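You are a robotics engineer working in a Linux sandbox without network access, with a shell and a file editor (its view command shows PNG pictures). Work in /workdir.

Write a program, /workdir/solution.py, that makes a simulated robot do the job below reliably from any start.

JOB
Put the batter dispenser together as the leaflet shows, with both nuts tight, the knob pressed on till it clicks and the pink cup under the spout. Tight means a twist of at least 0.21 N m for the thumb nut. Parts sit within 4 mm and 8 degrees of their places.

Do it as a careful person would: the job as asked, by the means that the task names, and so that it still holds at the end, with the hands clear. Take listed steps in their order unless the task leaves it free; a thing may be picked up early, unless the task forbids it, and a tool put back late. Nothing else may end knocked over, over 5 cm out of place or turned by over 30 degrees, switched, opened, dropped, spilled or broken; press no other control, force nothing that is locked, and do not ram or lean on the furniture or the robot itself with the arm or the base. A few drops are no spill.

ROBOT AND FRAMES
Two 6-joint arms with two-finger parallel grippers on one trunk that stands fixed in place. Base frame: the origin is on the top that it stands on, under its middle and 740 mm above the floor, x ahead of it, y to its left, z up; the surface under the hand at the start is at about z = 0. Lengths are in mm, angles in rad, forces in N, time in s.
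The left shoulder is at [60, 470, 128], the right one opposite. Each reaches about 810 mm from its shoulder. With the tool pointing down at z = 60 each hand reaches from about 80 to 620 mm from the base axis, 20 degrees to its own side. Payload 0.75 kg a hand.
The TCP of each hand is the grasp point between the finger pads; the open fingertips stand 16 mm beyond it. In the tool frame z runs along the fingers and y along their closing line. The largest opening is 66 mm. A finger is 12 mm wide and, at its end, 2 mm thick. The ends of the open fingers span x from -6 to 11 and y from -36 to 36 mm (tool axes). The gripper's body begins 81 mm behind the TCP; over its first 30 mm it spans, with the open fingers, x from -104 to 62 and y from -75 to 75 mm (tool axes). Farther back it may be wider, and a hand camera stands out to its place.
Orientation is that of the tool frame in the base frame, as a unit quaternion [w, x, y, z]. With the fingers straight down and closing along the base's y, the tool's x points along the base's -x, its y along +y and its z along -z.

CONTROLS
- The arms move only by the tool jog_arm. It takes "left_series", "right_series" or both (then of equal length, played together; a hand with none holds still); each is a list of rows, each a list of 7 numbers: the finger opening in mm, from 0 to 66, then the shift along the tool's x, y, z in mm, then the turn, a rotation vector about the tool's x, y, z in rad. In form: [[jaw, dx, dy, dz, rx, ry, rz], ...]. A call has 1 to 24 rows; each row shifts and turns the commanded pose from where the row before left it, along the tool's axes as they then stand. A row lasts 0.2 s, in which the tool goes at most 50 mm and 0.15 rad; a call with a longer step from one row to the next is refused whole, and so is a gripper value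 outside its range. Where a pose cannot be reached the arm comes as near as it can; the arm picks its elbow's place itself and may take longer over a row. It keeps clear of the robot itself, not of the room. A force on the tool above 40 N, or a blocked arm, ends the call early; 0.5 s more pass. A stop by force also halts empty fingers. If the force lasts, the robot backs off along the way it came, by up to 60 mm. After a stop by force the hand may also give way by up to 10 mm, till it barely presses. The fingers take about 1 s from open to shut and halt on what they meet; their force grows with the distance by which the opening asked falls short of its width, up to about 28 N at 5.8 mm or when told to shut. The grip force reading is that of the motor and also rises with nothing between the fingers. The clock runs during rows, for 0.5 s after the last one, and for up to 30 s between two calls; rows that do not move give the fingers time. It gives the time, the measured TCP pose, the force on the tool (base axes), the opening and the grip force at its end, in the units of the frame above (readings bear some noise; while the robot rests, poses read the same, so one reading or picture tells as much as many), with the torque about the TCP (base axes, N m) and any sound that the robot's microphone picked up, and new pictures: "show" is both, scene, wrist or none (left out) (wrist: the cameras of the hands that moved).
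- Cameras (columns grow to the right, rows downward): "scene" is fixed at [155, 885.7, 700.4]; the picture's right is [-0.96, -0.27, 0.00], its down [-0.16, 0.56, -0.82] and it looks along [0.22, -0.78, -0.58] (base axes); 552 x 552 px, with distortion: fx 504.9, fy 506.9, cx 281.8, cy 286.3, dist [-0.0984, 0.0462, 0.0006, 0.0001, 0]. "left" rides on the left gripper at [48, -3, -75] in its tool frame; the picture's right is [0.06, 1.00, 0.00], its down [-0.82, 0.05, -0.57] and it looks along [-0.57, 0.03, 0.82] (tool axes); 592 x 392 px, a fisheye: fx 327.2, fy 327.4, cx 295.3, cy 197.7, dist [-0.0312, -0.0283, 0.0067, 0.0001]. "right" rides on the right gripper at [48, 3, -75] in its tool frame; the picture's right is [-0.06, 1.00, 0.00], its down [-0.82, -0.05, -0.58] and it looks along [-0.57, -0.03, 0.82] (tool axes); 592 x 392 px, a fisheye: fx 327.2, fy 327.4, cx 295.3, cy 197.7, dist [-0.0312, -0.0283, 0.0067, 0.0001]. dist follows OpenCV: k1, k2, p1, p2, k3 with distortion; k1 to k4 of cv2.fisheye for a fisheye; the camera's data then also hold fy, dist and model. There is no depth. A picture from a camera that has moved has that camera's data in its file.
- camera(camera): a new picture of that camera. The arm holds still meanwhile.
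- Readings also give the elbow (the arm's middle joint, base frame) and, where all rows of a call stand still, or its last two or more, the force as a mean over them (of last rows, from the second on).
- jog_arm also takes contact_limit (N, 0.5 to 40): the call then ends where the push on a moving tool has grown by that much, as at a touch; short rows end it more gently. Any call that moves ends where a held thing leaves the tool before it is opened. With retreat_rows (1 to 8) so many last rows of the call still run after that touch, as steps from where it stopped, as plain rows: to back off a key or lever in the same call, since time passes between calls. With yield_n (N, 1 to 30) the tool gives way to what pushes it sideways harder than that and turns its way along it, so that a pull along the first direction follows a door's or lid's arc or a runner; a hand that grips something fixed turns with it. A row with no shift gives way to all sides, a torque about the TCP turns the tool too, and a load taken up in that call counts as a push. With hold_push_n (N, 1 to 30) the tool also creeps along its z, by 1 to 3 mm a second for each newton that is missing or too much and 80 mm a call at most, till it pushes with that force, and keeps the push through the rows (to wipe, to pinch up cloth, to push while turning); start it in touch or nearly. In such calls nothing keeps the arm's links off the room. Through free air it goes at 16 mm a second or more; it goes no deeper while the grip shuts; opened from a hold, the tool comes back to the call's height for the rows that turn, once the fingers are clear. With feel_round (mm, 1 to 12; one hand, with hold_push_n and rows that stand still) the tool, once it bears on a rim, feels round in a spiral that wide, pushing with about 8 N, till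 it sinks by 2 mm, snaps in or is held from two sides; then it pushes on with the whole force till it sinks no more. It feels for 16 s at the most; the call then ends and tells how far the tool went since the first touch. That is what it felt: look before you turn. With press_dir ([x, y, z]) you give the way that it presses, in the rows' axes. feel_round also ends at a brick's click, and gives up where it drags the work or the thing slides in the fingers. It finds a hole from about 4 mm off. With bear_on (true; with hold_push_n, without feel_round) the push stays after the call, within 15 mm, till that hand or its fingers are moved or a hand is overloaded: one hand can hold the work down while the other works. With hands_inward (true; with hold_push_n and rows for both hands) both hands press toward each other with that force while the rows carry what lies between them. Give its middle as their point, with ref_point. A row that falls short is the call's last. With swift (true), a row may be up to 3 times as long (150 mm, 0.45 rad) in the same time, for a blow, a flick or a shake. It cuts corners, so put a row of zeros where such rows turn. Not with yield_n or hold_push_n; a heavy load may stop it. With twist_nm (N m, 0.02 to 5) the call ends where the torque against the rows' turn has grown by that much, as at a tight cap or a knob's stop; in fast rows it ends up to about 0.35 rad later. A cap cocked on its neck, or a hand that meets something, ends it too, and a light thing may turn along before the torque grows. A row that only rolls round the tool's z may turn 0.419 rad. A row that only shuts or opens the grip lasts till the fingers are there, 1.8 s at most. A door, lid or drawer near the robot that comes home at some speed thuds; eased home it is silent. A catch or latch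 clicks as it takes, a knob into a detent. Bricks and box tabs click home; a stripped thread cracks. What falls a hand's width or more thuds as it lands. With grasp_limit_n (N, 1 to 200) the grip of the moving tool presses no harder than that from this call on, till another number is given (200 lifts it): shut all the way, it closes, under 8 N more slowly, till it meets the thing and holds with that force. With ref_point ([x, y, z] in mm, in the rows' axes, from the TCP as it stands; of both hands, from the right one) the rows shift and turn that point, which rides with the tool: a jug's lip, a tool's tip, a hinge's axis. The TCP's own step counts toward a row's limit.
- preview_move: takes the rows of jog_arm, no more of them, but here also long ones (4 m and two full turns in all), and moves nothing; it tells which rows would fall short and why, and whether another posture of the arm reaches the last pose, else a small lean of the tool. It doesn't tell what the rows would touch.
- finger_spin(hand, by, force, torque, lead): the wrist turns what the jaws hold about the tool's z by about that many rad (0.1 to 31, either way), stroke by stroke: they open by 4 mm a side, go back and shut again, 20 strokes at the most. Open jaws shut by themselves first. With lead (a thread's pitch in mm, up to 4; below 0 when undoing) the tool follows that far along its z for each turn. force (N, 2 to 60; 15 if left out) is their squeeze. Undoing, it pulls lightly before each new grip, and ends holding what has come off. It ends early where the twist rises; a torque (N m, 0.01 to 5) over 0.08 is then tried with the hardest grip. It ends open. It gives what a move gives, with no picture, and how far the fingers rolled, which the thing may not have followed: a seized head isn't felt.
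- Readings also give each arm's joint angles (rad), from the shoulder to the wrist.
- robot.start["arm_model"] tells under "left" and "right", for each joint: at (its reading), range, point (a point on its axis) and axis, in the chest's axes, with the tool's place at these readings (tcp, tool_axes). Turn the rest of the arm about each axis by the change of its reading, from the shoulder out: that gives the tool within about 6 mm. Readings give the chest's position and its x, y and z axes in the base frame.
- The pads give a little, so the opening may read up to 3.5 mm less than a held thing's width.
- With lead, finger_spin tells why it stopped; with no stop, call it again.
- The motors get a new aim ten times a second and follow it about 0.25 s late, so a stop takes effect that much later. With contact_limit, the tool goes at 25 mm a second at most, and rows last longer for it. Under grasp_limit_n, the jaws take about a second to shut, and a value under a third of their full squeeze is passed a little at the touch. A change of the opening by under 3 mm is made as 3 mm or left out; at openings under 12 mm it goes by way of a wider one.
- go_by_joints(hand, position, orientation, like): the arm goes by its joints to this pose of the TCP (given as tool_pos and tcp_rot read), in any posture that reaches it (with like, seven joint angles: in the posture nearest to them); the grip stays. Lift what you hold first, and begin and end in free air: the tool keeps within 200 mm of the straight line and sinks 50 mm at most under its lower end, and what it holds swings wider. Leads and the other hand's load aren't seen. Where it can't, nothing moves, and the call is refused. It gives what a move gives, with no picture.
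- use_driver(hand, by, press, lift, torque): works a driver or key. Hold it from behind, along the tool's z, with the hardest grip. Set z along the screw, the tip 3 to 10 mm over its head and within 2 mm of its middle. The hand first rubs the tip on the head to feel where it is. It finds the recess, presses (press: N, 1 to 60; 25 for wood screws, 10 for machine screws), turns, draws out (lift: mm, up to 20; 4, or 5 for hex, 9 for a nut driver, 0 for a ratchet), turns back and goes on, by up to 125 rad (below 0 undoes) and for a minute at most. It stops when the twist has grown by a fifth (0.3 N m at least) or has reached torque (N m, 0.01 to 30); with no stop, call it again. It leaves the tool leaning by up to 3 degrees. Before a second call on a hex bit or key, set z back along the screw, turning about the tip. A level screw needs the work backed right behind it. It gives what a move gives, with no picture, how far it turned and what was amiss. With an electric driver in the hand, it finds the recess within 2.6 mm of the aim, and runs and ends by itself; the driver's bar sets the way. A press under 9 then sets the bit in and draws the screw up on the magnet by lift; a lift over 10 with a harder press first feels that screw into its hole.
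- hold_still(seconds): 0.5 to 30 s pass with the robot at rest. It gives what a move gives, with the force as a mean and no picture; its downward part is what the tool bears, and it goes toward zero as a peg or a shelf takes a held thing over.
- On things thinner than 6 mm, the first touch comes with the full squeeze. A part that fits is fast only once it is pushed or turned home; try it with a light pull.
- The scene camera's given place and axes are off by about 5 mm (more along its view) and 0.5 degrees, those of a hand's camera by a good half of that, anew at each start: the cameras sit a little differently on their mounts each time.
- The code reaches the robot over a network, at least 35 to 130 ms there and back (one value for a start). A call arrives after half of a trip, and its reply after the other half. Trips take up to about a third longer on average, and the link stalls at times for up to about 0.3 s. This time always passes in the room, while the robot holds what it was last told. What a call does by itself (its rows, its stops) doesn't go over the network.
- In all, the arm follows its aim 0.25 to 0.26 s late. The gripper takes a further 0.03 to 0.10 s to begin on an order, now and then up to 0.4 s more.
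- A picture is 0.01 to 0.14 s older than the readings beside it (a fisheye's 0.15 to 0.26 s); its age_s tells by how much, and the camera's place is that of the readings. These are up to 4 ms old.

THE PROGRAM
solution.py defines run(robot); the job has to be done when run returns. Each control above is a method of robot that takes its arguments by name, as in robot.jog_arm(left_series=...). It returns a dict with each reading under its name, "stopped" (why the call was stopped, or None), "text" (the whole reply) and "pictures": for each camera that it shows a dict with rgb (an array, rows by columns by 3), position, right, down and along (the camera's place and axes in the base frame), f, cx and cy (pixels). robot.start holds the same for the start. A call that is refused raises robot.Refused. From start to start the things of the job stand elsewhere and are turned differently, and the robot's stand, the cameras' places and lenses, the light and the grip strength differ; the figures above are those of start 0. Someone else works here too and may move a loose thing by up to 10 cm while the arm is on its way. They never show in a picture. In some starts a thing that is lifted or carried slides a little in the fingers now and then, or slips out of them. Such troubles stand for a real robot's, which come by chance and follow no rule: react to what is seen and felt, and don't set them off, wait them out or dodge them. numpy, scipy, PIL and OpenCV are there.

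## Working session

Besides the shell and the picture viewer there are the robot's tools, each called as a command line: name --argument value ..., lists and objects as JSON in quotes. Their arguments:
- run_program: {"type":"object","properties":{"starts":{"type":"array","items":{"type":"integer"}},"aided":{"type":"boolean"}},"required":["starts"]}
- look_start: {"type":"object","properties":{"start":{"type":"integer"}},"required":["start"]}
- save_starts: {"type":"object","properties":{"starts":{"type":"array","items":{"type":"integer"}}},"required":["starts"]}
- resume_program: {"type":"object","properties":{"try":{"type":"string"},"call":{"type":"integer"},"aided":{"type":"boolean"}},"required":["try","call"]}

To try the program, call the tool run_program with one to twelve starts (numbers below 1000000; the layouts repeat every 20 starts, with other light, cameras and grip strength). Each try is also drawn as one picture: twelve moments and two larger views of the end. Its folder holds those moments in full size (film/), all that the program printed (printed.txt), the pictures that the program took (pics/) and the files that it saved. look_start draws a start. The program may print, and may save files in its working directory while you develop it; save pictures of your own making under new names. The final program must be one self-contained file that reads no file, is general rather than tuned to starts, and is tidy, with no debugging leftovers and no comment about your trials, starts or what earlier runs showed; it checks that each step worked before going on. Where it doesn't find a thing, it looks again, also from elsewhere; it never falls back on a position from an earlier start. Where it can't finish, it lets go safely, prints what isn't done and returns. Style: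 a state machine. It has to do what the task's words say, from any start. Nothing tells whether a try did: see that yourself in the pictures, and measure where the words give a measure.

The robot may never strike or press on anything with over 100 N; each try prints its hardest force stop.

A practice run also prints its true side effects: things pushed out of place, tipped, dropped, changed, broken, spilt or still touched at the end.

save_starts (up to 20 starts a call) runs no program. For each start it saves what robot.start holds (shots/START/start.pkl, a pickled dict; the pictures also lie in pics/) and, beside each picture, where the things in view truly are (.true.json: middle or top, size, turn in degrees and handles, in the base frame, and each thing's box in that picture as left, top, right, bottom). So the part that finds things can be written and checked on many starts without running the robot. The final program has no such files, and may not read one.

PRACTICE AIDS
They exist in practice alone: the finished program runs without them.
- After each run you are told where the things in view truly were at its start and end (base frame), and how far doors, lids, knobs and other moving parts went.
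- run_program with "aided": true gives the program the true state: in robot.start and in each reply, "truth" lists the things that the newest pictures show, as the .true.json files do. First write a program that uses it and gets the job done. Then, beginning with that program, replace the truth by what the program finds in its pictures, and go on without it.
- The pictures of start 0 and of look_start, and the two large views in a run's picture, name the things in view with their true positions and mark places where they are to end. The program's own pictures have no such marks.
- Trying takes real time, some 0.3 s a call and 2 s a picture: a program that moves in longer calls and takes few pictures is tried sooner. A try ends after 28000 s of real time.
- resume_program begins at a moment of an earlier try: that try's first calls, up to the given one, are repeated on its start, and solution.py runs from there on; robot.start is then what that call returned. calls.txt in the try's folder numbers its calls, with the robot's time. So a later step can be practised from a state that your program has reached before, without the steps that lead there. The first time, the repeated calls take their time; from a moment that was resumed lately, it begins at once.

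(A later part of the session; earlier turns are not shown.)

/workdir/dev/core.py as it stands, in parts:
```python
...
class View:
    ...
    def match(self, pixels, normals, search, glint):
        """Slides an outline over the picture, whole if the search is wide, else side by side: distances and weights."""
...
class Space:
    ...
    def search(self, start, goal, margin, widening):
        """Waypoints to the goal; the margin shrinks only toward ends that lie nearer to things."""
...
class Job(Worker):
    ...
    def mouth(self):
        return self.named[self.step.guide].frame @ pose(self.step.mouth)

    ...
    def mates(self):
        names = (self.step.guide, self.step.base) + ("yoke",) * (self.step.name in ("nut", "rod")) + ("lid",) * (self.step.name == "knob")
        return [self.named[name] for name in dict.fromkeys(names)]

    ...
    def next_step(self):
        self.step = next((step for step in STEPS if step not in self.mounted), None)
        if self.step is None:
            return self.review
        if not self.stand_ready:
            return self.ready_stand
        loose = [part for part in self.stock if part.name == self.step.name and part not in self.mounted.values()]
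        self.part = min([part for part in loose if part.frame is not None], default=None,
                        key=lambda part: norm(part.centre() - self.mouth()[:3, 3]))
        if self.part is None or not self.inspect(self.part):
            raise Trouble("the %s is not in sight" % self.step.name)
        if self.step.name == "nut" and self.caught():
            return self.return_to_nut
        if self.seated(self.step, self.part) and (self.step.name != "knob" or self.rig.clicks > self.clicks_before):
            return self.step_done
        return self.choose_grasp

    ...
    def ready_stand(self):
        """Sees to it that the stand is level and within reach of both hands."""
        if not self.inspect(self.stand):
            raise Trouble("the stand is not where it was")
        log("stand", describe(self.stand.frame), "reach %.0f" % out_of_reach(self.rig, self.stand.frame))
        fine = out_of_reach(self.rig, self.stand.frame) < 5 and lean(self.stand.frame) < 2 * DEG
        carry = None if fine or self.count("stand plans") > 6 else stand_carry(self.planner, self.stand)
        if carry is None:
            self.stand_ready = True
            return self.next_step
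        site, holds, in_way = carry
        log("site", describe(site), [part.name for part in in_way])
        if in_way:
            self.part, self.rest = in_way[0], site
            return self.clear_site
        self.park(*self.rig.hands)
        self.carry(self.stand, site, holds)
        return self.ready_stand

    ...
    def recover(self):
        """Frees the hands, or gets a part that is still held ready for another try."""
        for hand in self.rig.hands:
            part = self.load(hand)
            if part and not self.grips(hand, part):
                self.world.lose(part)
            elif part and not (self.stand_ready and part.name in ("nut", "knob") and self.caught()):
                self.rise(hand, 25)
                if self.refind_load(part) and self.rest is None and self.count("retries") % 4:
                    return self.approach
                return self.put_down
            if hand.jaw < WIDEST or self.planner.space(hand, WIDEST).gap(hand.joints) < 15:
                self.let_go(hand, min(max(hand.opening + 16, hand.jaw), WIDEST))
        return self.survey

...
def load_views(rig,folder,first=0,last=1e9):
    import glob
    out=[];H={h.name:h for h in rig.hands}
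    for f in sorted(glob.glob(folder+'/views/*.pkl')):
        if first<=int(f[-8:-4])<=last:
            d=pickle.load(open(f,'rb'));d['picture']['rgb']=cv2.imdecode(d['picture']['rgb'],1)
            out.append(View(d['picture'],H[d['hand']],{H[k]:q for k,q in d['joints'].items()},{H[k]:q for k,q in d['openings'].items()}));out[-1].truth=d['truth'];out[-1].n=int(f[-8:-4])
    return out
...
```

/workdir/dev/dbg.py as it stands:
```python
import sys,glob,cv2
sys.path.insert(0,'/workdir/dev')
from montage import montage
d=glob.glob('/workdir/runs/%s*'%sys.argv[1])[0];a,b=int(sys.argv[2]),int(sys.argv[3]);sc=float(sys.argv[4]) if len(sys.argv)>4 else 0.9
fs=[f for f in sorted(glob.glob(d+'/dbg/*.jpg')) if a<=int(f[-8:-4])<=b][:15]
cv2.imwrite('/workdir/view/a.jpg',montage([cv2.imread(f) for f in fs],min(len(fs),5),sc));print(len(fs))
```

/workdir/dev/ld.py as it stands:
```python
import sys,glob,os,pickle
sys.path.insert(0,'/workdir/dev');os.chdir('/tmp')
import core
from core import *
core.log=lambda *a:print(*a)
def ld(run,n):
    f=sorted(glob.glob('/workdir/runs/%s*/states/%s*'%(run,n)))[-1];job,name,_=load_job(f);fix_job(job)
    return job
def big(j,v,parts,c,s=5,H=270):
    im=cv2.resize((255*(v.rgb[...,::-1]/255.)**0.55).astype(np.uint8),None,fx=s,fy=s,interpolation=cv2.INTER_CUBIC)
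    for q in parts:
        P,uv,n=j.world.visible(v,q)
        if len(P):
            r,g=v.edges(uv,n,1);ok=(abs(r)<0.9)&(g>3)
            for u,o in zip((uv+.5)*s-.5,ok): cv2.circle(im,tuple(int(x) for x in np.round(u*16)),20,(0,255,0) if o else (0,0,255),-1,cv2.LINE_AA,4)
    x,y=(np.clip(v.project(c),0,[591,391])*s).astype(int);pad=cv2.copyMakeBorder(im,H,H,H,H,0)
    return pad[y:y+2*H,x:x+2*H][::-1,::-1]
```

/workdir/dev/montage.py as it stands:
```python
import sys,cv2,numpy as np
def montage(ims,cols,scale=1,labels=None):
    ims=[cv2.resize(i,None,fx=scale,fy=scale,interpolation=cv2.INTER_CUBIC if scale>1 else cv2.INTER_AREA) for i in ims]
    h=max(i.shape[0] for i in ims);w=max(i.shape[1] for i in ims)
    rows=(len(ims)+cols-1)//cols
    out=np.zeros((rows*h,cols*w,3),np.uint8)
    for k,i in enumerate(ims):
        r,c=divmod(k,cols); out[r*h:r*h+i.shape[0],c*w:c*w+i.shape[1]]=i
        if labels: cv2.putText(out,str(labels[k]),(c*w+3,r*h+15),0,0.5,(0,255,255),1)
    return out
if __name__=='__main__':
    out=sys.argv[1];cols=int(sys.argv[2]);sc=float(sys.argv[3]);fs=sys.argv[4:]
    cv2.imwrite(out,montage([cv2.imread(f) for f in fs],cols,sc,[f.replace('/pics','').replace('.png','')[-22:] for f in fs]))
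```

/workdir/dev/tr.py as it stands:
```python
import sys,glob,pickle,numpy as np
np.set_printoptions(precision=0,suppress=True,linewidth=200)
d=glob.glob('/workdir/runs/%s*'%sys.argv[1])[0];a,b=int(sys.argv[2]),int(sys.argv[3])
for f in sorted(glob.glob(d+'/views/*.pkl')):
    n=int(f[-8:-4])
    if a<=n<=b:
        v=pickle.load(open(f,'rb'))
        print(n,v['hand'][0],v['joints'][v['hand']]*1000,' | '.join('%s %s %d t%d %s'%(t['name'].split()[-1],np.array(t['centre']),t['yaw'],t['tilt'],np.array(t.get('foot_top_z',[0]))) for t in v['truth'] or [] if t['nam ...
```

```bash
cd /workdir; cat > dev/sm.py <<'EOF'
"""short summary of run logs: python3 dev/sm.py RUN [start] [level]"""
import sys,glob,re
pat='/workdir/runs/%s_start%s'%(sys.argv[1],sys.argv[2] if len(sys.argv)>2 and sys.argv[2]!='-' else '*')
keys=['TROUBLE','site','carried','<jog','twists','press ']+sys.argv[3:]
for d in sorted(glob.glob(pat)):
    L=open(d+'/log.txt').read().splitlines();print('=====',d.split('/')[-1],'layout',int(d.split('start')[-1])%20,L[-1][:70]);line=''
    for i,l in enumerate(L):
        l=re.sub(' +',' ',l).strip();n=l.split()[0]
        m=re.match(r'\d+ \d+ STATE (\w+) (?:the )?(\w+ ?\w*)',l)
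        if m and m[1]=='step_done': line+='[%s %s] '%(n,m[2].replace(' in','').replace(' on','').replace(' over',''))
        elif m and m[1] in('put_by','put_down','survey','return_to_nut','clear_site','give_up','finish'): line+='%s@%s '%(m[1],n)
        elif not m and any(k in l for k in keys):
            if 'twists' in l: line+='tw%s '%l.split('twists')[1][-14:];continue
            if 'it sank' in l: line+='feel%s '%re.search(r'\[.*?\]',l)[0];continue
            if 'heard: snap' in l: continue
            if ' press ' in l: line+='press%s '%l.split()[3];continue
            print(line+'\n  ',l[:170]) if line else print('  ',l[:170]);line=''
    print(line)
EOF
python3 dev/sm.py 025
```

```text
===== 025_start43 layout 3  571  639 STATE recover the second nut tight
survey@0 
   32 77 site [288. 24. 12.] [ 0. 0. 81.7] deg []
   61 103 carried [('[300.5 114.6 167.3] [158.6 52.5 -36.7] deg', array([ 4.3, -0.1, 13.1]), 15.8), ('[270.5 -70. 162.4] [ 29.4 141.8 -10.1] deg', array([-4.7, 3.7, 11.2]), 
   123 165 TROUBLE the cup has slipped
   149 197 TROUBLE the cup has slipped
[179 cup] [233 yoke] tw. 29. 36. 41.] [378 first nut] put_by@401 
   493 563 TROUBLE the nut is not seen on its stud
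survey@495 
   523 592 TROUBLE the nut is not in sight
survey@523 
   545 614 TROUBLE the nut is not in sight
survey@545 
   571 639 TROUBLE the nut is not in sight

===== 025_start45 layout 5  705  826 STATE recover the lid on the funnel
survey@0 
   59 109 TROUBLE the stand is not where it was
[85 cup] [143 yoke] tw. 29. 33. 38.] [283 first nut] tw [10. 30. 39.] [416 second nut] [464 funnel] 
   516 589 TROUBLE the rod is not seen on its seat
survey@518 [550 rod] [594 spring] 
   599 678 TROUBLE there is no way to take the lid
survey@599 
   635 726 TROUBLE there is no way to take the lid
survey@635 
   669 773 TROUBLE there is no way to take the lid
survey@669 
   705 826 TROUBLE there is no way to take the lid

===== 025_start55 layout 15  448  540 STATE recover the second nut tight
survey@0 [76 cup] [126 yoke] feel[-1.8, 0.4, -4.8] 
   175 242 TROUBLE the nut is not seen on its stud
survey@177 
   231 306 TROUBLE the nut has slipped
tw. 31. 34. 40.] [370 first nut] 
   370 469 TROUBLE the nut is not in sight
survey@372 
   400 495 TROUBLE the nut is not in sight
survey@400 
   422 515 TROUBLE the nut is not in sight
survey@422 
   448 540 TROUBLE the nut is not in sight
```

```bash
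cd /workdir
cat > dev/lg.sh <<'EOF'
#!/bin/bash
# lg.sh RUN_START from to [grep -v pattern]
awk -v a=$2 -v b=$3 '$1+0>=a && $1+0<=b' /workdir/runs/$1*/log.txt | sed 's/  */ /g' | cut -d' ' -f2,4- | grep -vE "${4:-XXXX}" | cut -c1-190
EOF
chmod +x dev/lg.sh; dev/lg.sh 025_start55 160 231 'bonus|lower h'; python3 dev/dbg.py 025_start55 168 175
```

```text
164 <jog_arm> stopped in row 6 (left hand): it sank and bears again, or is held from two sides; the commanded pose is now the measured one the left tool went since the first touch: [-1.8, 0.
166 follow nut 5 0.6 179 [52. 79. 73. 74. 17. 33.]
166 follow nut 24 0.62 180 [54. 79. 74. 74. 18. 34.]
166 in hand [ 1.5 0.1 18.5] [-141.2 -107.7 3.1] deg
166 seating [2.5 6.5 1. ]
166 STATE start_nut the first nut tight
169 STATE stroke the first nut tight
170 stroke 2.8 twist 0.04 height 6.4 [0.3 0.3 2.9]
170 STATE regrip the first nut tight
175 follow stand 5 0.85 324 [84. 90. 71. 88. 16. 9.]
175 TROUBLE the nut is not seen on its stud
175 STATE recover the first nut tight
177 STATE survey the first nut tight
204 follow stand 5 0.8 2357 [ 86. 81. 78. 94. 79. 86. 75. 84. 82. 87. 67. 86. 29. 48. 47. 0. 29. 24. 49. 61. 0. 0. 56. 0. 87. 62. 84. 0. 100. 84. 73. 94. 76. 85. 45. 86. 80. 95. 86.
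204 STATE next_step the first nut tight
208 STATE choose_grasp the first nut tight
208 plan left 0.21 pitch 0 None
208 STATE pick the first nut tight
210 follow nut 5 0.63 145 [63.]
210 follow nut 24 0.61 145 [61.]
213 follow nut 5 0.64 164 [64.]
213 follow nut 24 0.63 164 [63.]
217 grip opening 30.0
219 follow nut 5 0.67 121 [67.]
219 follow nut 24 0.66 122 [66.]
219 in hand [ 0. 0.2 19.4] [ -68.3 -164.8 0.4] deg
219 STATE approach the first nut tight
223 follow nut 5 0.54 186 [56. 50. 79. 86. 81. 71.]
223 follow nut 24 0.61 187 [67. 51. 81. 86. 82. 71.]
223 in hand [ 1.6 -0.3 17.6] [ -67.5 -162.8 -1.6] deg
229 lined up miss 0.81 [0.4 0.4 1.4] [ 0.4 0.5 -0.6] deg
231 follow nut 5 0.37 188 [35. 42. 20. 23. 15. 17.]
231 follow nut 24 0.43 193 [46. 37. 32. 17. 12. 16.]
231 TROUBLE the nut has slipped
231 STATE recover the first nut tight
2
```

View /workdir/view/a.jpg

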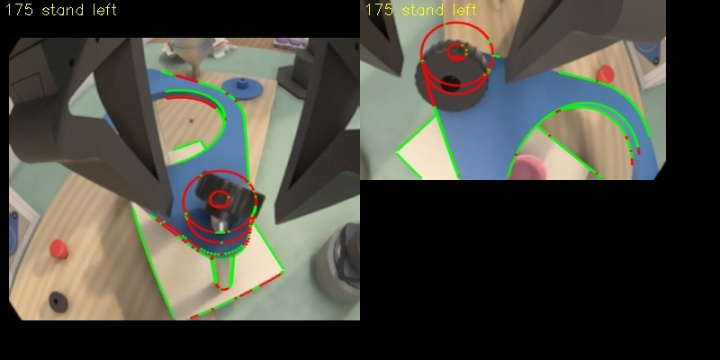

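```bash
cd /workdir; dev/lg.sh 025_start55 140 164 'bonus| 24 '; python3 dev/tr.py 025_start55 140 175 nut stand | cut -c1-200; cat > /tmp/a.py <<'EOF'
exec(open('/workdir/dev/ld.py').read())
j=ld('025_start55','0166_start');V=load_views(j.rig,'/workdir/runs/025_start55',150,166);print([v.n for v in V])
ims=[big(j,v,[j.part]+j.mates(),j.mouth()[:3,3],2.5 if v.owner is j.plan.hand else 5) for v in V[-4:]]
cv2.imwrite('/workdir/view/a.jpg',np.vstack([np.hstack(ims[:2]),np.hstack(ims[2:])]))
EOF
python3 /tmp/a.py
```

```text
146 grip opening 30.0
148 follow nut 5 0.73 122 [73.]
148 in hand [ 0. -0.1 19.8] [-142.7 -108.8 1.6] deg
148 STATE approach the first nut tight
152 follow nut 5 0.58 187 [60. 53. 82. 86. 60. 78.]
152 in hand [ 0.3 0. 19.5] [-141.8 -108.1 1.5] deg
155 lined up miss 1.02 [ 0.9 0.1 -1. ] [-0.1 0.1 0.5] deg
157 follow nut 5 0.61 184 [55. 74. 83. 80. 86. 73.]
157 in hand [ 1.4 0.1 18.2] [-141. -107.5 2.5] deg
159 lined up miss 0.48 [ 0.2 -0.3 0.8] [-0.3 -0.1 -0.1] deg
159 STATE insert the first nut tight
159 lower h 8.8 push 0.4 off [ 0. -0.] [ 1.4 -5.6 0.9]
160 lower h 7.5 push 1.0 off [-0.5 0.2] [ 0.1 -1. 2.4]
161 lower h 5.6 push 2.9 off [-0.6 0.6] [-1.4 2.8 2.5]
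162 lower h 5.4 push 6.0 off [-0.7 0.7] [-1.9 2.3 7. ]
163 lower h 4.7 push 8.7 off [-1.5 0.6] [-2.9 5.5 7.6]
164 <jog_arm> stopped in row 6 (left hand): it sank and bears again, or is held from two sides; the commanded pose is now the measured one the left tool went since the first touch: [-1.8, 0.
148 l [1373.  -78. 2261.  -56.  985. -471.] stand [223.  -9. 103.] 134 t0 [ 12. 193.]
151 l [1350.  212. 1277.  -51. 1643.  -12.] stand [223.  -9. 103.] 134 t0 [ 12. 193.] | nut [156.  59. 223.] 40 t2 [213. 232.]
152 r [1406. -485. 2175.    4.  678.   72.] stand [223.  -9. 103.] 134 t0 [ 12. 193.] | nut [156.  59. 223.] 40 t2 [213. 232.]
156 l [1352.  204. 1336.  -66. 1585.   12.] stand [223.  -9. 103.] 134 t0 [ 12. 193.] | nut [158.  60. 209.] 41 t2 [200. 218.]
157 r [1408. -487. 2178.    3.  678.   74.] stand [223.  -9. 103.] 134 t0 [ 12. 193.] | nut [158.  60. 209.] 41 t2 [200. 218.]
165 l [1362.  199. 1387.  -69. 1537.    5.] stand [220. -10. 103.] 133 t1 [ 11. 194.] | nut [155.  60. 196.] 41 t1 [187. 204.]
166 r [1410. -491. 2181.    3.  677.   74.] stand [220. -10. 103.] 133 t1 [ 11. 194.] | nut [155.  60. 196.] 41 t1 [187. 204.]
173 l [1361.  193. 1373.  -69. 1540.    0.] stand [221. -10. 103.] 133 t0 [ 12. 193.] | nut [155.  53. 195.] -140 t54 [173. 216.]
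175 l [1360.  191. 1375.  -67. 1538. 2798.] stand [221. -10. 103.] 133 t0 [ 12. 193.] | nut [155.  53. 195.] -140 t54 [173. 216.]
[151, 152, 156, 157, 165, 166]
```

View /workdir/view/a.jpg

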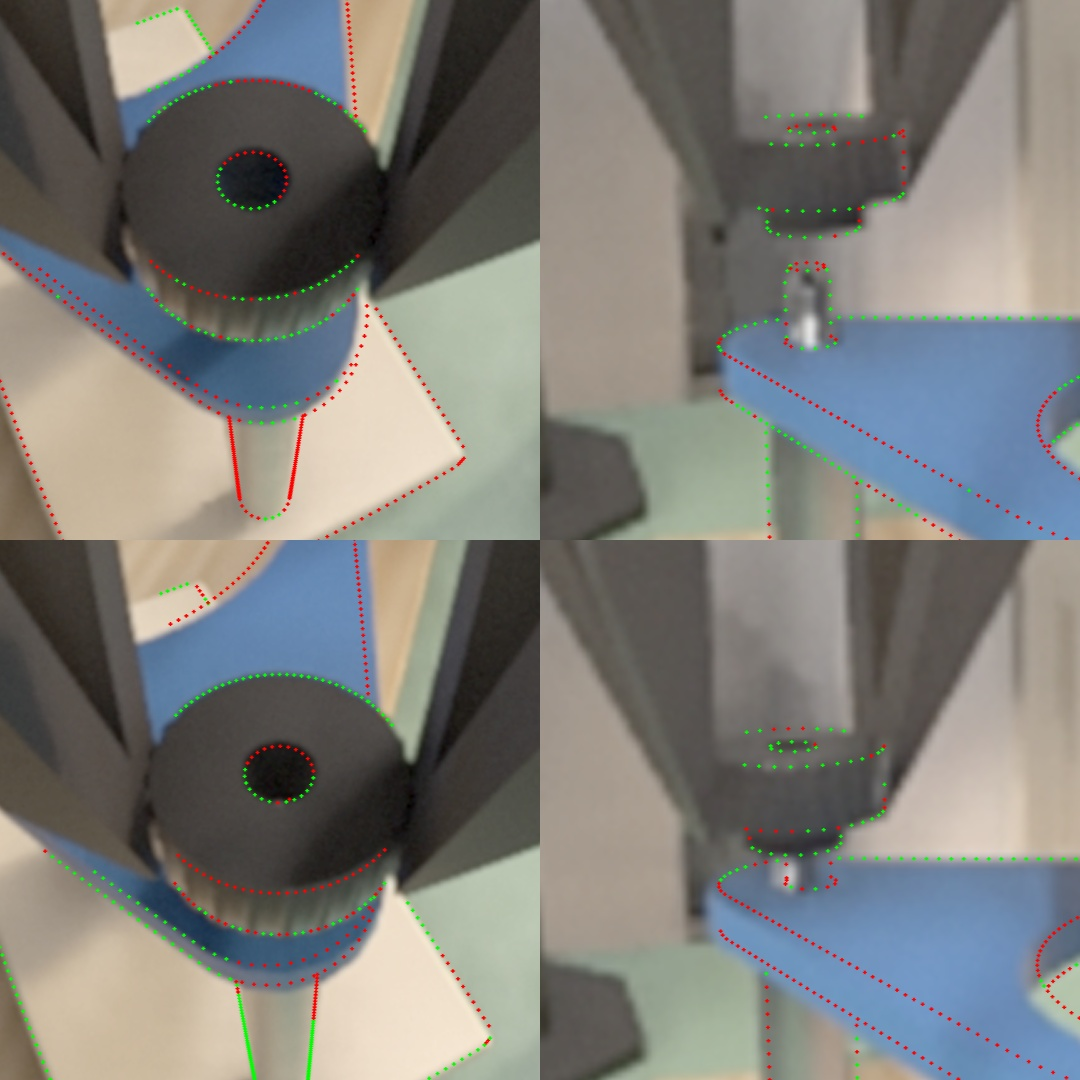

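```bash
cd /workdir; wc -l src/*.py dev/*.py dev/*.sh
```

```text
   114 src/10_geometry.py
   183 src/20_shapes.py
   128 src/30_parts.py
    88 src/40_arm.py
   167 src/50_view.py
   205 src/60_world.py
   207 src/70_hand.py
   121 src/75_space.py
   164 src/78_finder.py
   180 src/80_plans.py
    81 src/82_stand.py
   246 src/86_skills.py
   436 src/90_job.py
    10 dev/col.py
  2415 dev/core.py
    31 dev/cover.py
     6 dev/dbg.py
    95 dev/debug.py
    32 dev/dimfit.py
    34 dev/dimopt.py
     8 dev/dims.py
    50 dev/dims2.py
    25 dev/fnd.py
    25 dev/ident.py
    35 dev/kin.py
    17 dev/ld.py
    66 dev/lib0.py
    13 dev/montage.py
    20 dev/off.py
    15 dev/rp.py
    50 dev/sim.py
    18 dev/sm.py
     7 dev/sub.py
    10 dev/t1.py
    15 dev/t2.py
    47 dev/t3.py
    22 dev/t4.py
    11 dev/t5.py
    20 dev/t6.py
    14 dev/t7.py
    10 dev/t8.py
    21 dev/t9.py
    34 dev/test_cup_yoke.py
     8 dev/tr.py
   164 dev/vis.py
     2 dev/build.sh
     3 dev/lg.sh
  5673 total
```

```bash
cd /workdir; cat src/90_job.py
```

```text
# -------------------------------------------------------------------------------- the job

# A part meets its guide with its foot at mouth, and ends with it at seat on its base. It has to be
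# lined up to within play; once it is less than caught above its seat, the guide keeps it on its way.
Step = collections.namedtuple("Step", "label name guide mouth base seat play caught")
STEPS = (
    Step("the cup in the ring", "cup", "stand", (0, 0, 34), "stand", (0, 0, 26), 0.7, 4),
    Step("the yoke on the posts", "yoke", "stand", (0, 0, STUD_TOP), "stand", (0, 0, POST_TOP), 0.5, 18),
    Step("the first nut tight", "nut", "stand", (POST_SPAN, 0, STUD_TOP), "stand", (POST_SPAN, 0, 168), 0.6, 10),
    Step("the second nut tight", "nut", "stand", (-POST_SPAN, 0, STUD_TOP), "stand", (-POST_SPAN, 0, 168), 0.6, 10),
    Step("the funnel in the yoke", "funnel", "yoke", (0, 0, 12), "yoke", (0, 0, YOKE_THICKNESS - FLANGE), 4, 22),
    Step("the rod in the funnel", "rod", "funnel", (0, 0, FUNNEL_TOP), "funnel", (0, 0, 0.5), 2.5, 20),
    Step("the spring over the rod", "spring", "rod", (0, 0, ROD_TOP), "rod", (0, 0, COLLAR_TOP), 0.8, 70),
    Step("the lid on the funnel", "lid", "rod", (0, 0, ROD_TOP), "funnel", (0, 0, FUNNEL_TOP - LID_SKIRT), 0.6, 12),
    Step("the knob pressed on", "knob", "rod", (0, 0, ROD_TOP), "rod", (0, 0, ROD_TOP - 10), 0.6, 6),
)
RELEASE_HEIGHT, FUNNEL_SHOULDER = dict(nut=7.0, spring=22.0), 17.0
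THREAD_PITCH, LIGHT_GRIP, TIGHT, TWIST_AIM = 1.25, 8, 0.21, 0.31
SEARCH_ORDER = ("stand", "leaflet", "lid", "yoke", "funnel", "cup", "knob", "rod", "nut", "nut", "spring")
WORKPLACE, PATIENCE = np.array([300.0, 0, 0]), 10


class Job(Worker):
    """The state machine: each state is a method that returns the next state."""

    def __init__(self, robot):
        super().__init__(robot)
        self.stock = [Part(name) for name in SEARCH_ORDER]
        self.named = {part.name: part for part in self.stock}
        self.stand, self.mounted = self.named["stand"], {}
        self.step = self.part = self.plan = self.rest = None
        self.counts, self.eyes, self.stand_ready = collections.Counter(), [], False
        self.idle_twists, self.clicks_before = {hand: [0.05] for hand in self.rig.hands}, 0

    def advance(self, state):
        try:
            return state()
        except Trouble as trouble:
            print("Trouble in %s: %s" % (state.__name__, trouble))
            log("TROUBLE", trouble)
            if state == self.give_up:
                return self.report
            return self.recover if self.count("troubles") <= PATIENCE else self.give_up

    def count(self, what):
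        """Counts one more of something within the present step."""
        self.counts[what, len(self.mounted)] += 1
        return self.counts[what, len(self.mounted)]

    def mouth(self):
        return self.named[self.step.guide].frame @ pose(self.step.mouth)

    def seat(self, step=None):
        step = step or self.step
        return self.named[step.base].frame @ pose(step.seat)

    def built(self):
        return [self.stand] + list(self.mounted.values())

    def mates(self):
        names = (self.step.guide, self.step.base) + ("yoke",) * (self.step.name in ("nut", "rod")) + ("lid",) * (self.step.name == "knob")
        return [self.named[name] for name in dict.fromkeys(names)]

    def seating(self, step, part):
        """How far a part lies beside and above its seat, and how far it leans."""
        off = inverse(self.seat(step)) @ part.pose_at(self.rig.postures())
        askew = abs(np.arcsin(off[1, 0])) * POST_SPAN if part.name == "yoke" else 0
        return norm(off[:2, 3]) + askew, off[2, 3], lean(off)

    def seated(self, step, part):
        beside, above, tilt = self.seating(step, part)
        return beside < 3.5 and abs(above) < 3 and tilt < 7 * DEG

    def caught(self):
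        beside, above, tilt = self.seating(self.step, self.part)
        return beside < 4.5 and -4 < above < self.step.caught and tilt < 10 * DEG

    def put_on_seat(self, step, part, height=0.0):
        self.world.attach(part, self.named[step.base], pose(step.seat + height * Z), spread(0.4, 0.25, 0.002, 0.003))

    def shake_assembly(self, slide):
        """Allows for a slide of the stand, and for the play of the parts on it."""
        self.world.loosen_together(self.built(), spread(slide, 0, 0, slide / 150))
        for part in self.mounted.values():
            self.world.loosen(part, spread(0.5, 0.05, 0.005) if part.name == "rod" else spread(0.1, 0.03, 0))

    # ---- finding things

    def survey(self):
        """Looks over the table for all that is unknown or no longer in its place."""
        views = self.look_round(self.count("surveys") - 1)
        if self.board.frame is None and not self.finder.find_board(views):
            self.world.lose(self.board)
            raise Trouble("the board is not in sight")
        if self.stand.frame is not None:
            self.shake_assembly(3)
        if self.stand.frame is None or not self.follow(views, self.built() + [self.board], spread(0, 0, 0), spread(6, 0, 0, 0.05)):
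            self.find_assembly(views)
        for part in self.stock:
            if part not in self.built() and (part.frame is None or self.world.support(views, part)[0] < SEEN):
                self.finder.find(views, part)
        return self.next_step

    def find_assembly(self, views):
        """Finds the stand anew, and the mounted parts with it."""
        for part in self.built():
            self.world.lose(part)
        if not self.finder.find(views, self.stand):
            raise Trouble("the stand is not in sight")
        self.level(self.stand)
        self.stand_ready = self.stand_ready and bool(self.mounted)
        for _ in range(2):
            for step, part in self.mounted.items():
                self.put_on_seat(step, part)
            self.world.fit(views, self.built())
            if STEPS[2] not in self.mounted or self.world.support(views, self.mounted[STEPS[2]])[0] > 0.35:
                break
            self.world.put(self.stand, self.stand.frame @ self.stand.spins()[1], spread(1, 0.2, 0.001, 0.005))

    def next_step(self):
        self.step = next((step for step in STEPS if step not in self.mounted), None)
        if self.step is None:
            return self.review
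        if not self.stand_ready:
            return self.ready_stand
        loose = [part for part in self.stock if part.name == self.step.name and part not in self.mounted.values()]
        self.part = min([part for part in loose if part.frame is not None], default=None,
                        key=lambda part: norm(part.centre() - self.mouth()[:3, 3]))
        if self.part is None or not self.inspect(self.part):
            raise Trouble("the %s is not in sight" % self.step.name)
        if self.step.name == "nut" and self.caught():
            return self.return_to_nut
        if self.seated(self.step, self.part) and (self.step.name != "knob" or self.rig.clicks > self.clicks_before):
            return self.step_done
        return self.choose_grasp

    # ---- the stand

    def ready_stand(self):
        """Sees to it that the stand is level and within reach of both hands."""
        if not self.inspect(self.stand):
            raise Trouble("the stand is not where it was")
        log("stand", describe(self.stand.frame), "reach %.0f" % out_of_reach(self.rig, self.stand.frame))
        fine = out_of_reach(self.rig, self.stand.frame) < 5 and lean(self.stand.frame) < 2 * DEG
        carry = None if fine or self.count("stand plans") > 6 else stand_carry(self.planner, self.stand)
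        if carry is None:
            self.stand_ready = True
            return self.next_step
        site, holds, in_way = carry
        log("site", describe(site), [part.name for part in in_way])
        if in_way:
            self.part, self.rest = in_way[0], site
            return self.clear_site
        self.park(*self.rig.hands)
        self.carry(self.stand, site, holds)
        return self.ready_stand

    def clear_site(self):
        part, planner = self.part, self.planner
        if not self.inspect(part):
            raise Trouble("the %s is not where it was" % part.name)
        keep_off = [place(frame, self.stand.skin) for frame in carry_frames(self.stand.frame, self.rest)]
        found = planner.relay(part, planner.picks(part, part.frame, ANY_PITCH), part.centre(), np.any, keep_off)
        if found is None:
            raise Trouble("there is no way to move the %s" % part.name)
        self.plan, self.rest = found
        return self.pick

    # ---- fetching a part

    def direct_plan(self, at):
        release = shifted(self.seat(), RELEASE_HEIGHT.get(self.step.name, 0) * Z)
        return self.planner.transfer(self.part, self.planner.picks(self.part, at, self.part.grip.pitches), self.mouth(), release)

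    def choose_grasp(self):
        part, planner = self.part, self.planner
        self.plan, self.rest = self.direct_plan(part.frame), None
        if self.plan is None and self.count("relays") < 6:
            picks = planner.picks(part, part.frame, ANY_PITCH)
            self.plan, self.rest = (planner.relay(part, picks, WORKPLACE, self.direct_plan)
                                    or (part.name in LYING and planner.lay_down(part, picks, WORKPLACE)) or (None, None))
        if self.plan is None:
            raise Trouble("there is no way to take the %s" % part.name)
        log("plan", self.plan.hand.name, "%.2f" % self.plan.cost, "pitch %.0f" % (angle_between(self.plan.hold[:3, 2], -Z) / DEG), None if self.rest is None else self.rest[:3, 3])
        return self.pick

    def pick(self):
        part, hand = self.part, self.plan.hand
        self.grasp(part, hand, self.plan.hold)
        if part.name == "knob" and self.stand_ready and self.caught():
            self.eyes = [hand]
            return self.press
        self.rise(hand, LIFT)
        self.follow_load(part, [hand])
        return self.approach if self.rest is None else self.put_by

    def put_by(self):
        self.stand_on_board(self.part, self.rest @ self.plan.spin)
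        return self.next_step

    # ---- putting it in its place

    def watch_load(self):
        self.shake_assembly(0.7)
        views = self.follow_load(self.part, self.eyes, self.mates())
        if max(self.world.support(views, mate)[0] for mate in self.mates()) < SEEN:
            raise Trouble("the stand is not where it was")

    def hover(self, frame, tolerance):
        part = self.part
        miss = self.rig.settle(part.holder, frame @ self.plan.spin @ inverse(part.frame), part.frame[:3, 3], tolerance, 0.02 * tolerance, 10)
        log("   lined up miss %.2f" % miss, describe(inverse(frame @ self.plan.spin) @ part.holder.now() @ part.frame))

    def approach(self):
        """Brings the part right over its guide, under the eyes of both hands; each new try aims a little aside."""
        part, hand, tries = self.part, self.plan.hand, self.count("approaches") - 1
        self.reach(hand, shifted(self.mouth() @ self.plan.spin, HOVER * Z) @ inverse(part.frame))
        eye = self.watch([self.rig.other(hand)], self.mouth()[:3, 3] + 8 * Z, [part] + self.mates(),
                         [place(hand.now(), hand.mount[:3, 3])], radius=max(part.reach, 25))
        self.eyes, aside = [hand] + [eye] * bool(eye), turn(Z * 2.4 * tries) @ X * 1.2 * (tries > 1)
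        for height in (7.0, 2.0) if self.step.play < 2 else (5.0,):
            self.watch_load()
            self.hover(shifted(self.mouth(), height * Z + aside), self.step.play * (1 + (height > 6)))
        return self.insert

    def insert(self):
        step, part, hand = self.step, self.part, self.plan.hand
        mouth, end = self.mouth(), shifted(self.seat(), RELEASE_HEIGHT.get(step.name, 0) * Z)
        mouth[:2, 3] = place(hand.now(), part.frame[:3, 3])[:2]
        guided = 0 if step.name == "spring" else step.caught - RELEASE_HEIGHT.get(step.name, 0)
        if step.name == "funnel":
            mouth = shifted(end, (FUNNEL_SHOULDER + 2) * Z)
            self.rig.glide(hand, shifted(mouth, 6 * Z) @ self.plan.spin @ inverse(part.frame), 10)
            self.watch_load()
            self.hover(shifted(self.seat(), (FUNNEL_SHOULDER + 3) * Z), 0.5)
        self.lower(part, mouth @ self.plan.spin, end @ self.plan.spin, guided)
        if step.name in ("nut", "lid", "knob") and self.seating(step, part)[1] > self.mouth()[2, 3] - self.seat()[2, 3] - 3:
            self.rig.push(hand, 5, 6, feel_round=3)
            if step.name == "lid":
                self.lower(part, self.mouth() @ self.plan.spin, end @ self.plan.spin, guided)
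        self.watch_load()
        log("   seating", np.array(self.seating(step, part)) / [1, 1, DEG])
        if not self.caught():
            raise Trouble("the %s does not go on" % part.name)
        return {"nut": self.start_nut, "knob": self.press}.get(step.name, self.release)

    def release(self):
        self.let_go(self.plan.hand, release_gape(self.part.grip))
        return self.check

    def seen_on_seat(self, views, step, part, others):
        self.put_on_seat(step, part)
        near = spread(1.5, 0.3, 0.015) if part.name == "rod" else spread(0.5, 0.3, 0.003, 0.003)
        seen = self.follow(views, [part] + others, near, spread(4, 5, 0.1, 0.05))
        log("check", part.name, round(seen, 2), np.array(self.seating(step, part)) / [1, 1, DEG])
        return seen and self.seated(step, part)

    def check(self):
        """Makes sure that the part has ended on its seat."""
        step, part, views = self.step, self.part, self.look(self.eyes)
        self.shake_assembly(1.5)
        truth_line(self, part.name, "stand")
        if not self.seen_on_seat(views, step, part, self.mates()):
            raise Trouble("the %s is not seen on its seat" % part.name)
        return self.step_done

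    def step_done(self):
        self.mounted[self.step], self.clicks_before = self.part, self.rig.clicks
        if self.part.name != "rod":
            self.put_on_seat(self.step, self.part)
        return self.next_step

    # ---- the nuts

    def start_nut(self):
        hand = self.plan.hand
        self.rig.relax(hand)
        self.rig.set_jaws([hand], 0, LIGHT_GRIP)
        self.put_on_seat(self.step, self.part, RELEASE_HEIGHT["nut"])
        self.park(self.rig.other(hand))
        self.eyes = [hand]
        return self.stroke

    def return_to_nut(self):
        """Takes up a nut that is on its stud already."""
        picks = self.planner.picks(self.part, self.part.frame, (0,))
        if not picks:
            raise Trouble("there is no way to take the nut")
        _, hand, hold = picks[0]
        self.plan = Plan(0, hand, hold, np.eye(4))
        self.park(self.rig.other(hand))
        self.close_in(self.part, hand, hold)
        self.eyes = [hand]
        return self.regrip

    def roll_room(self, hand, sense):
        """How far the hand can roll round the nut in this sense."""
        space, step = self.planner.space(hand, release_gape(self.part.grip), [self.part]), -np.eye(6)[5] * hand.side * sense
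        return next(angle for angle in np.arange(0, 7, 0.1) for joints in [hand.joints + (angle + 0.1) * step]
                    if joints[5] * step[5] > 2.85 or space.gap(joints) < 0)

    def nut_height(self):
        return max(self.seating(self.step, self.part)[1], 0)

    def twist(self, hand):
        """The twist on the nut: the reading, less what the wrist needs to turn freely."""
        return hand.twist - max(np.median(self.idle_twists[hand]), 0.03)

    def stroke(self):
        """Runs the nut down with a grip so light that it slips when the nut bears."""
        hand, height = self.plan.hand, self.nut_height()
        if self.count("strokes") % 20 == 0:
            raise Trouble("the nut does not run down")
        room = self.roll_room(hand, 1)
        while room > 0.05:
            angle = min(room, max((height - 1) / THREAD_PITCH * 2 * np.pi, 1.0))
            self.rig.roll(hand, angle)
            room, height = room - angle, height - THREAD_PITCH * angle / (2 * np.pi)
            self.put_on_seat(self.step, self.part, max(height, 0))
            log("   stroke %.1f twist %.2f height %.1f" % (angle, hand.twist, height), hand.force)
            if height > 1.5:
                self.idle_twists[hand].append(hand.twist)
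            elif self.twist(hand) > 0.08 or height < -0.6:
                return self.tighten
        return self.regrip

    def regrip(self):
        """Opens, rolls back and centres the fingers on the nut again."""
        part, hand, rig = self.part, self.plan.hand, self.rig
        rig.set_jaws([hand], release_gape(part.grip))
        room, views = self.roll_room(hand, -1), []
        for _ in range(2):
            rig.roll(hand, -room / 2)
            views.append(rig.picture(hand))
        height = self.nut_height()
        self.shake_assembly(1.5)
        self.put_on_seat(self.step, part, height)
        if not self.follow(views, self.mates() + [part], spread(0, 0, 0)) or self.world.support(views, part)[0] < 0.35:
            raise Trouble("the nut is not seen on its stud")
        axis = self.seat()
        tool = pose(place(axis, (self.nut_height() + 22) * Z), swing(hand.now()[:3, 2], -axis[:3, 2]) @ hand.now()[:3, :3])
        log("   nut", describe(inverse(axis) @ part.frame), "hand", describe(inverse(tool) @ hand.now()), "stand", self.stand.frame[:3, 3])
        rig.settle(hand, tool, 10 * Z, 0.6)
        rig.relax(hand)
        rig.set_jaws([hand], 0, LIGHT_GRIP)
        if not self.grips(hand, part):
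            raise Trouble("the fingers missed the nut")
        return self.stroke

    def tighten(self):
        """Turns on with the full grip, in small steps, till the twist stays high."""
        hand, twists = self.plan.hand, [0.1]
        self.rig.set_jaws([hand], 0)
        room = self.roll_room(hand, 1)
        while room > 0.15 and len(twists) < 40:
            angle = 0.04 if twists[-1] > 0.08 else 0.15
            self.rig.roll(hand, angle)
            room -= angle
            twists.append(self.twist(hand))
            if np.mean(twists[-3:]) > TWIST_AIM or np.mean(twists[-15:]) > 1.2 * TIGHT:
                log("   twists", np.round(100 * np.array(twists)))
                return self.release
        log("   twists", np.round(100 * np.array(twists)))
        return self.regrip

    # ---- the knob

    def press(self):
        for force in (18, 24, 30, 30):
            if self.rig.clicks == self.clicks_before:
                self.rig.push(self.plan.hand, force, 24)
                log("   press", force, self.rig.clicks, np.array(self.seating(self.step, self.part)))
        if self.rig.clicks == self.clicks_before:
            raise Trouble("the knob does not click")
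        return self.release

    # ---- trouble, and the end

    def recover(self):
        """Frees the hands, or gets a part that is still held ready for another try."""
        for hand in self.rig.hands:
            part = self.load(hand)
            if part and not self.grips(hand, part):
                self.world.lose(part)
            elif part and not (self.stand_ready and part.name in ("nut", "knob") and self.caught()):
                self.rise(hand, 25)
                if self.refind_load(part) and self.rest is None and self.count("retries") % 4:
                    return self.approach
                return self.put_down
            if hand.jaw < WIDEST or self.planner.space(hand, WIDEST).gap(hand.joints) < 15:
                self.let_go(hand, min(max(hand.opening + 16, hand.jaw), WIDEST))
        return self.survey

    def put_down(self):
        """Stands a held part on a free place of the board."""
        part = self.part
        found = self.planner.relay(part, [(0, part.holder, inverse(part.frame))], place(part.holder.now(), 0 * Z), np.any)
        if found is None:
            raise Trouble("there is no place for the %s" % part.name)
        self.stand_on_board(part, found[1] @ found[0].spin)
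        return self.survey

    def review(self):
        """Looks whether the parts that lie loose in the dispenser are still in place."""
        if self.count("reviews") < 3:
            for step in (STEPS[0], STEPS[7]):
                part = self.mounted[step]
                views = self.close_looks(part)
                self.shake_assembly(1.5)
                if views and not self.seen_on_seat(views, step, part, [self.named[step.base]]):
                    del self.mounted[step]
                    return self.next_step
        return self.finish

    def give_up(self):
        for hand in self.rig.hands:
            if self.load(hand) and self.grips(hand, self.load(hand)):
                self.put_down()
            elif hand.jaw == 0:
                self.let_go(hand, WIDEST)
        return self.finish

    def finish(self):
        self.park(*self.rig.hands)
        return self.report

    def report(self):
        missing = [step.label for step in STEPS if step not in self.mounted]
        print("Not done: " + ", ".join(missing) if missing else "The dispenser is put together.")


def run(robot):
    job = Job(robot)
    state = job.survey
    while state:
        state = job.advance(state)
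```

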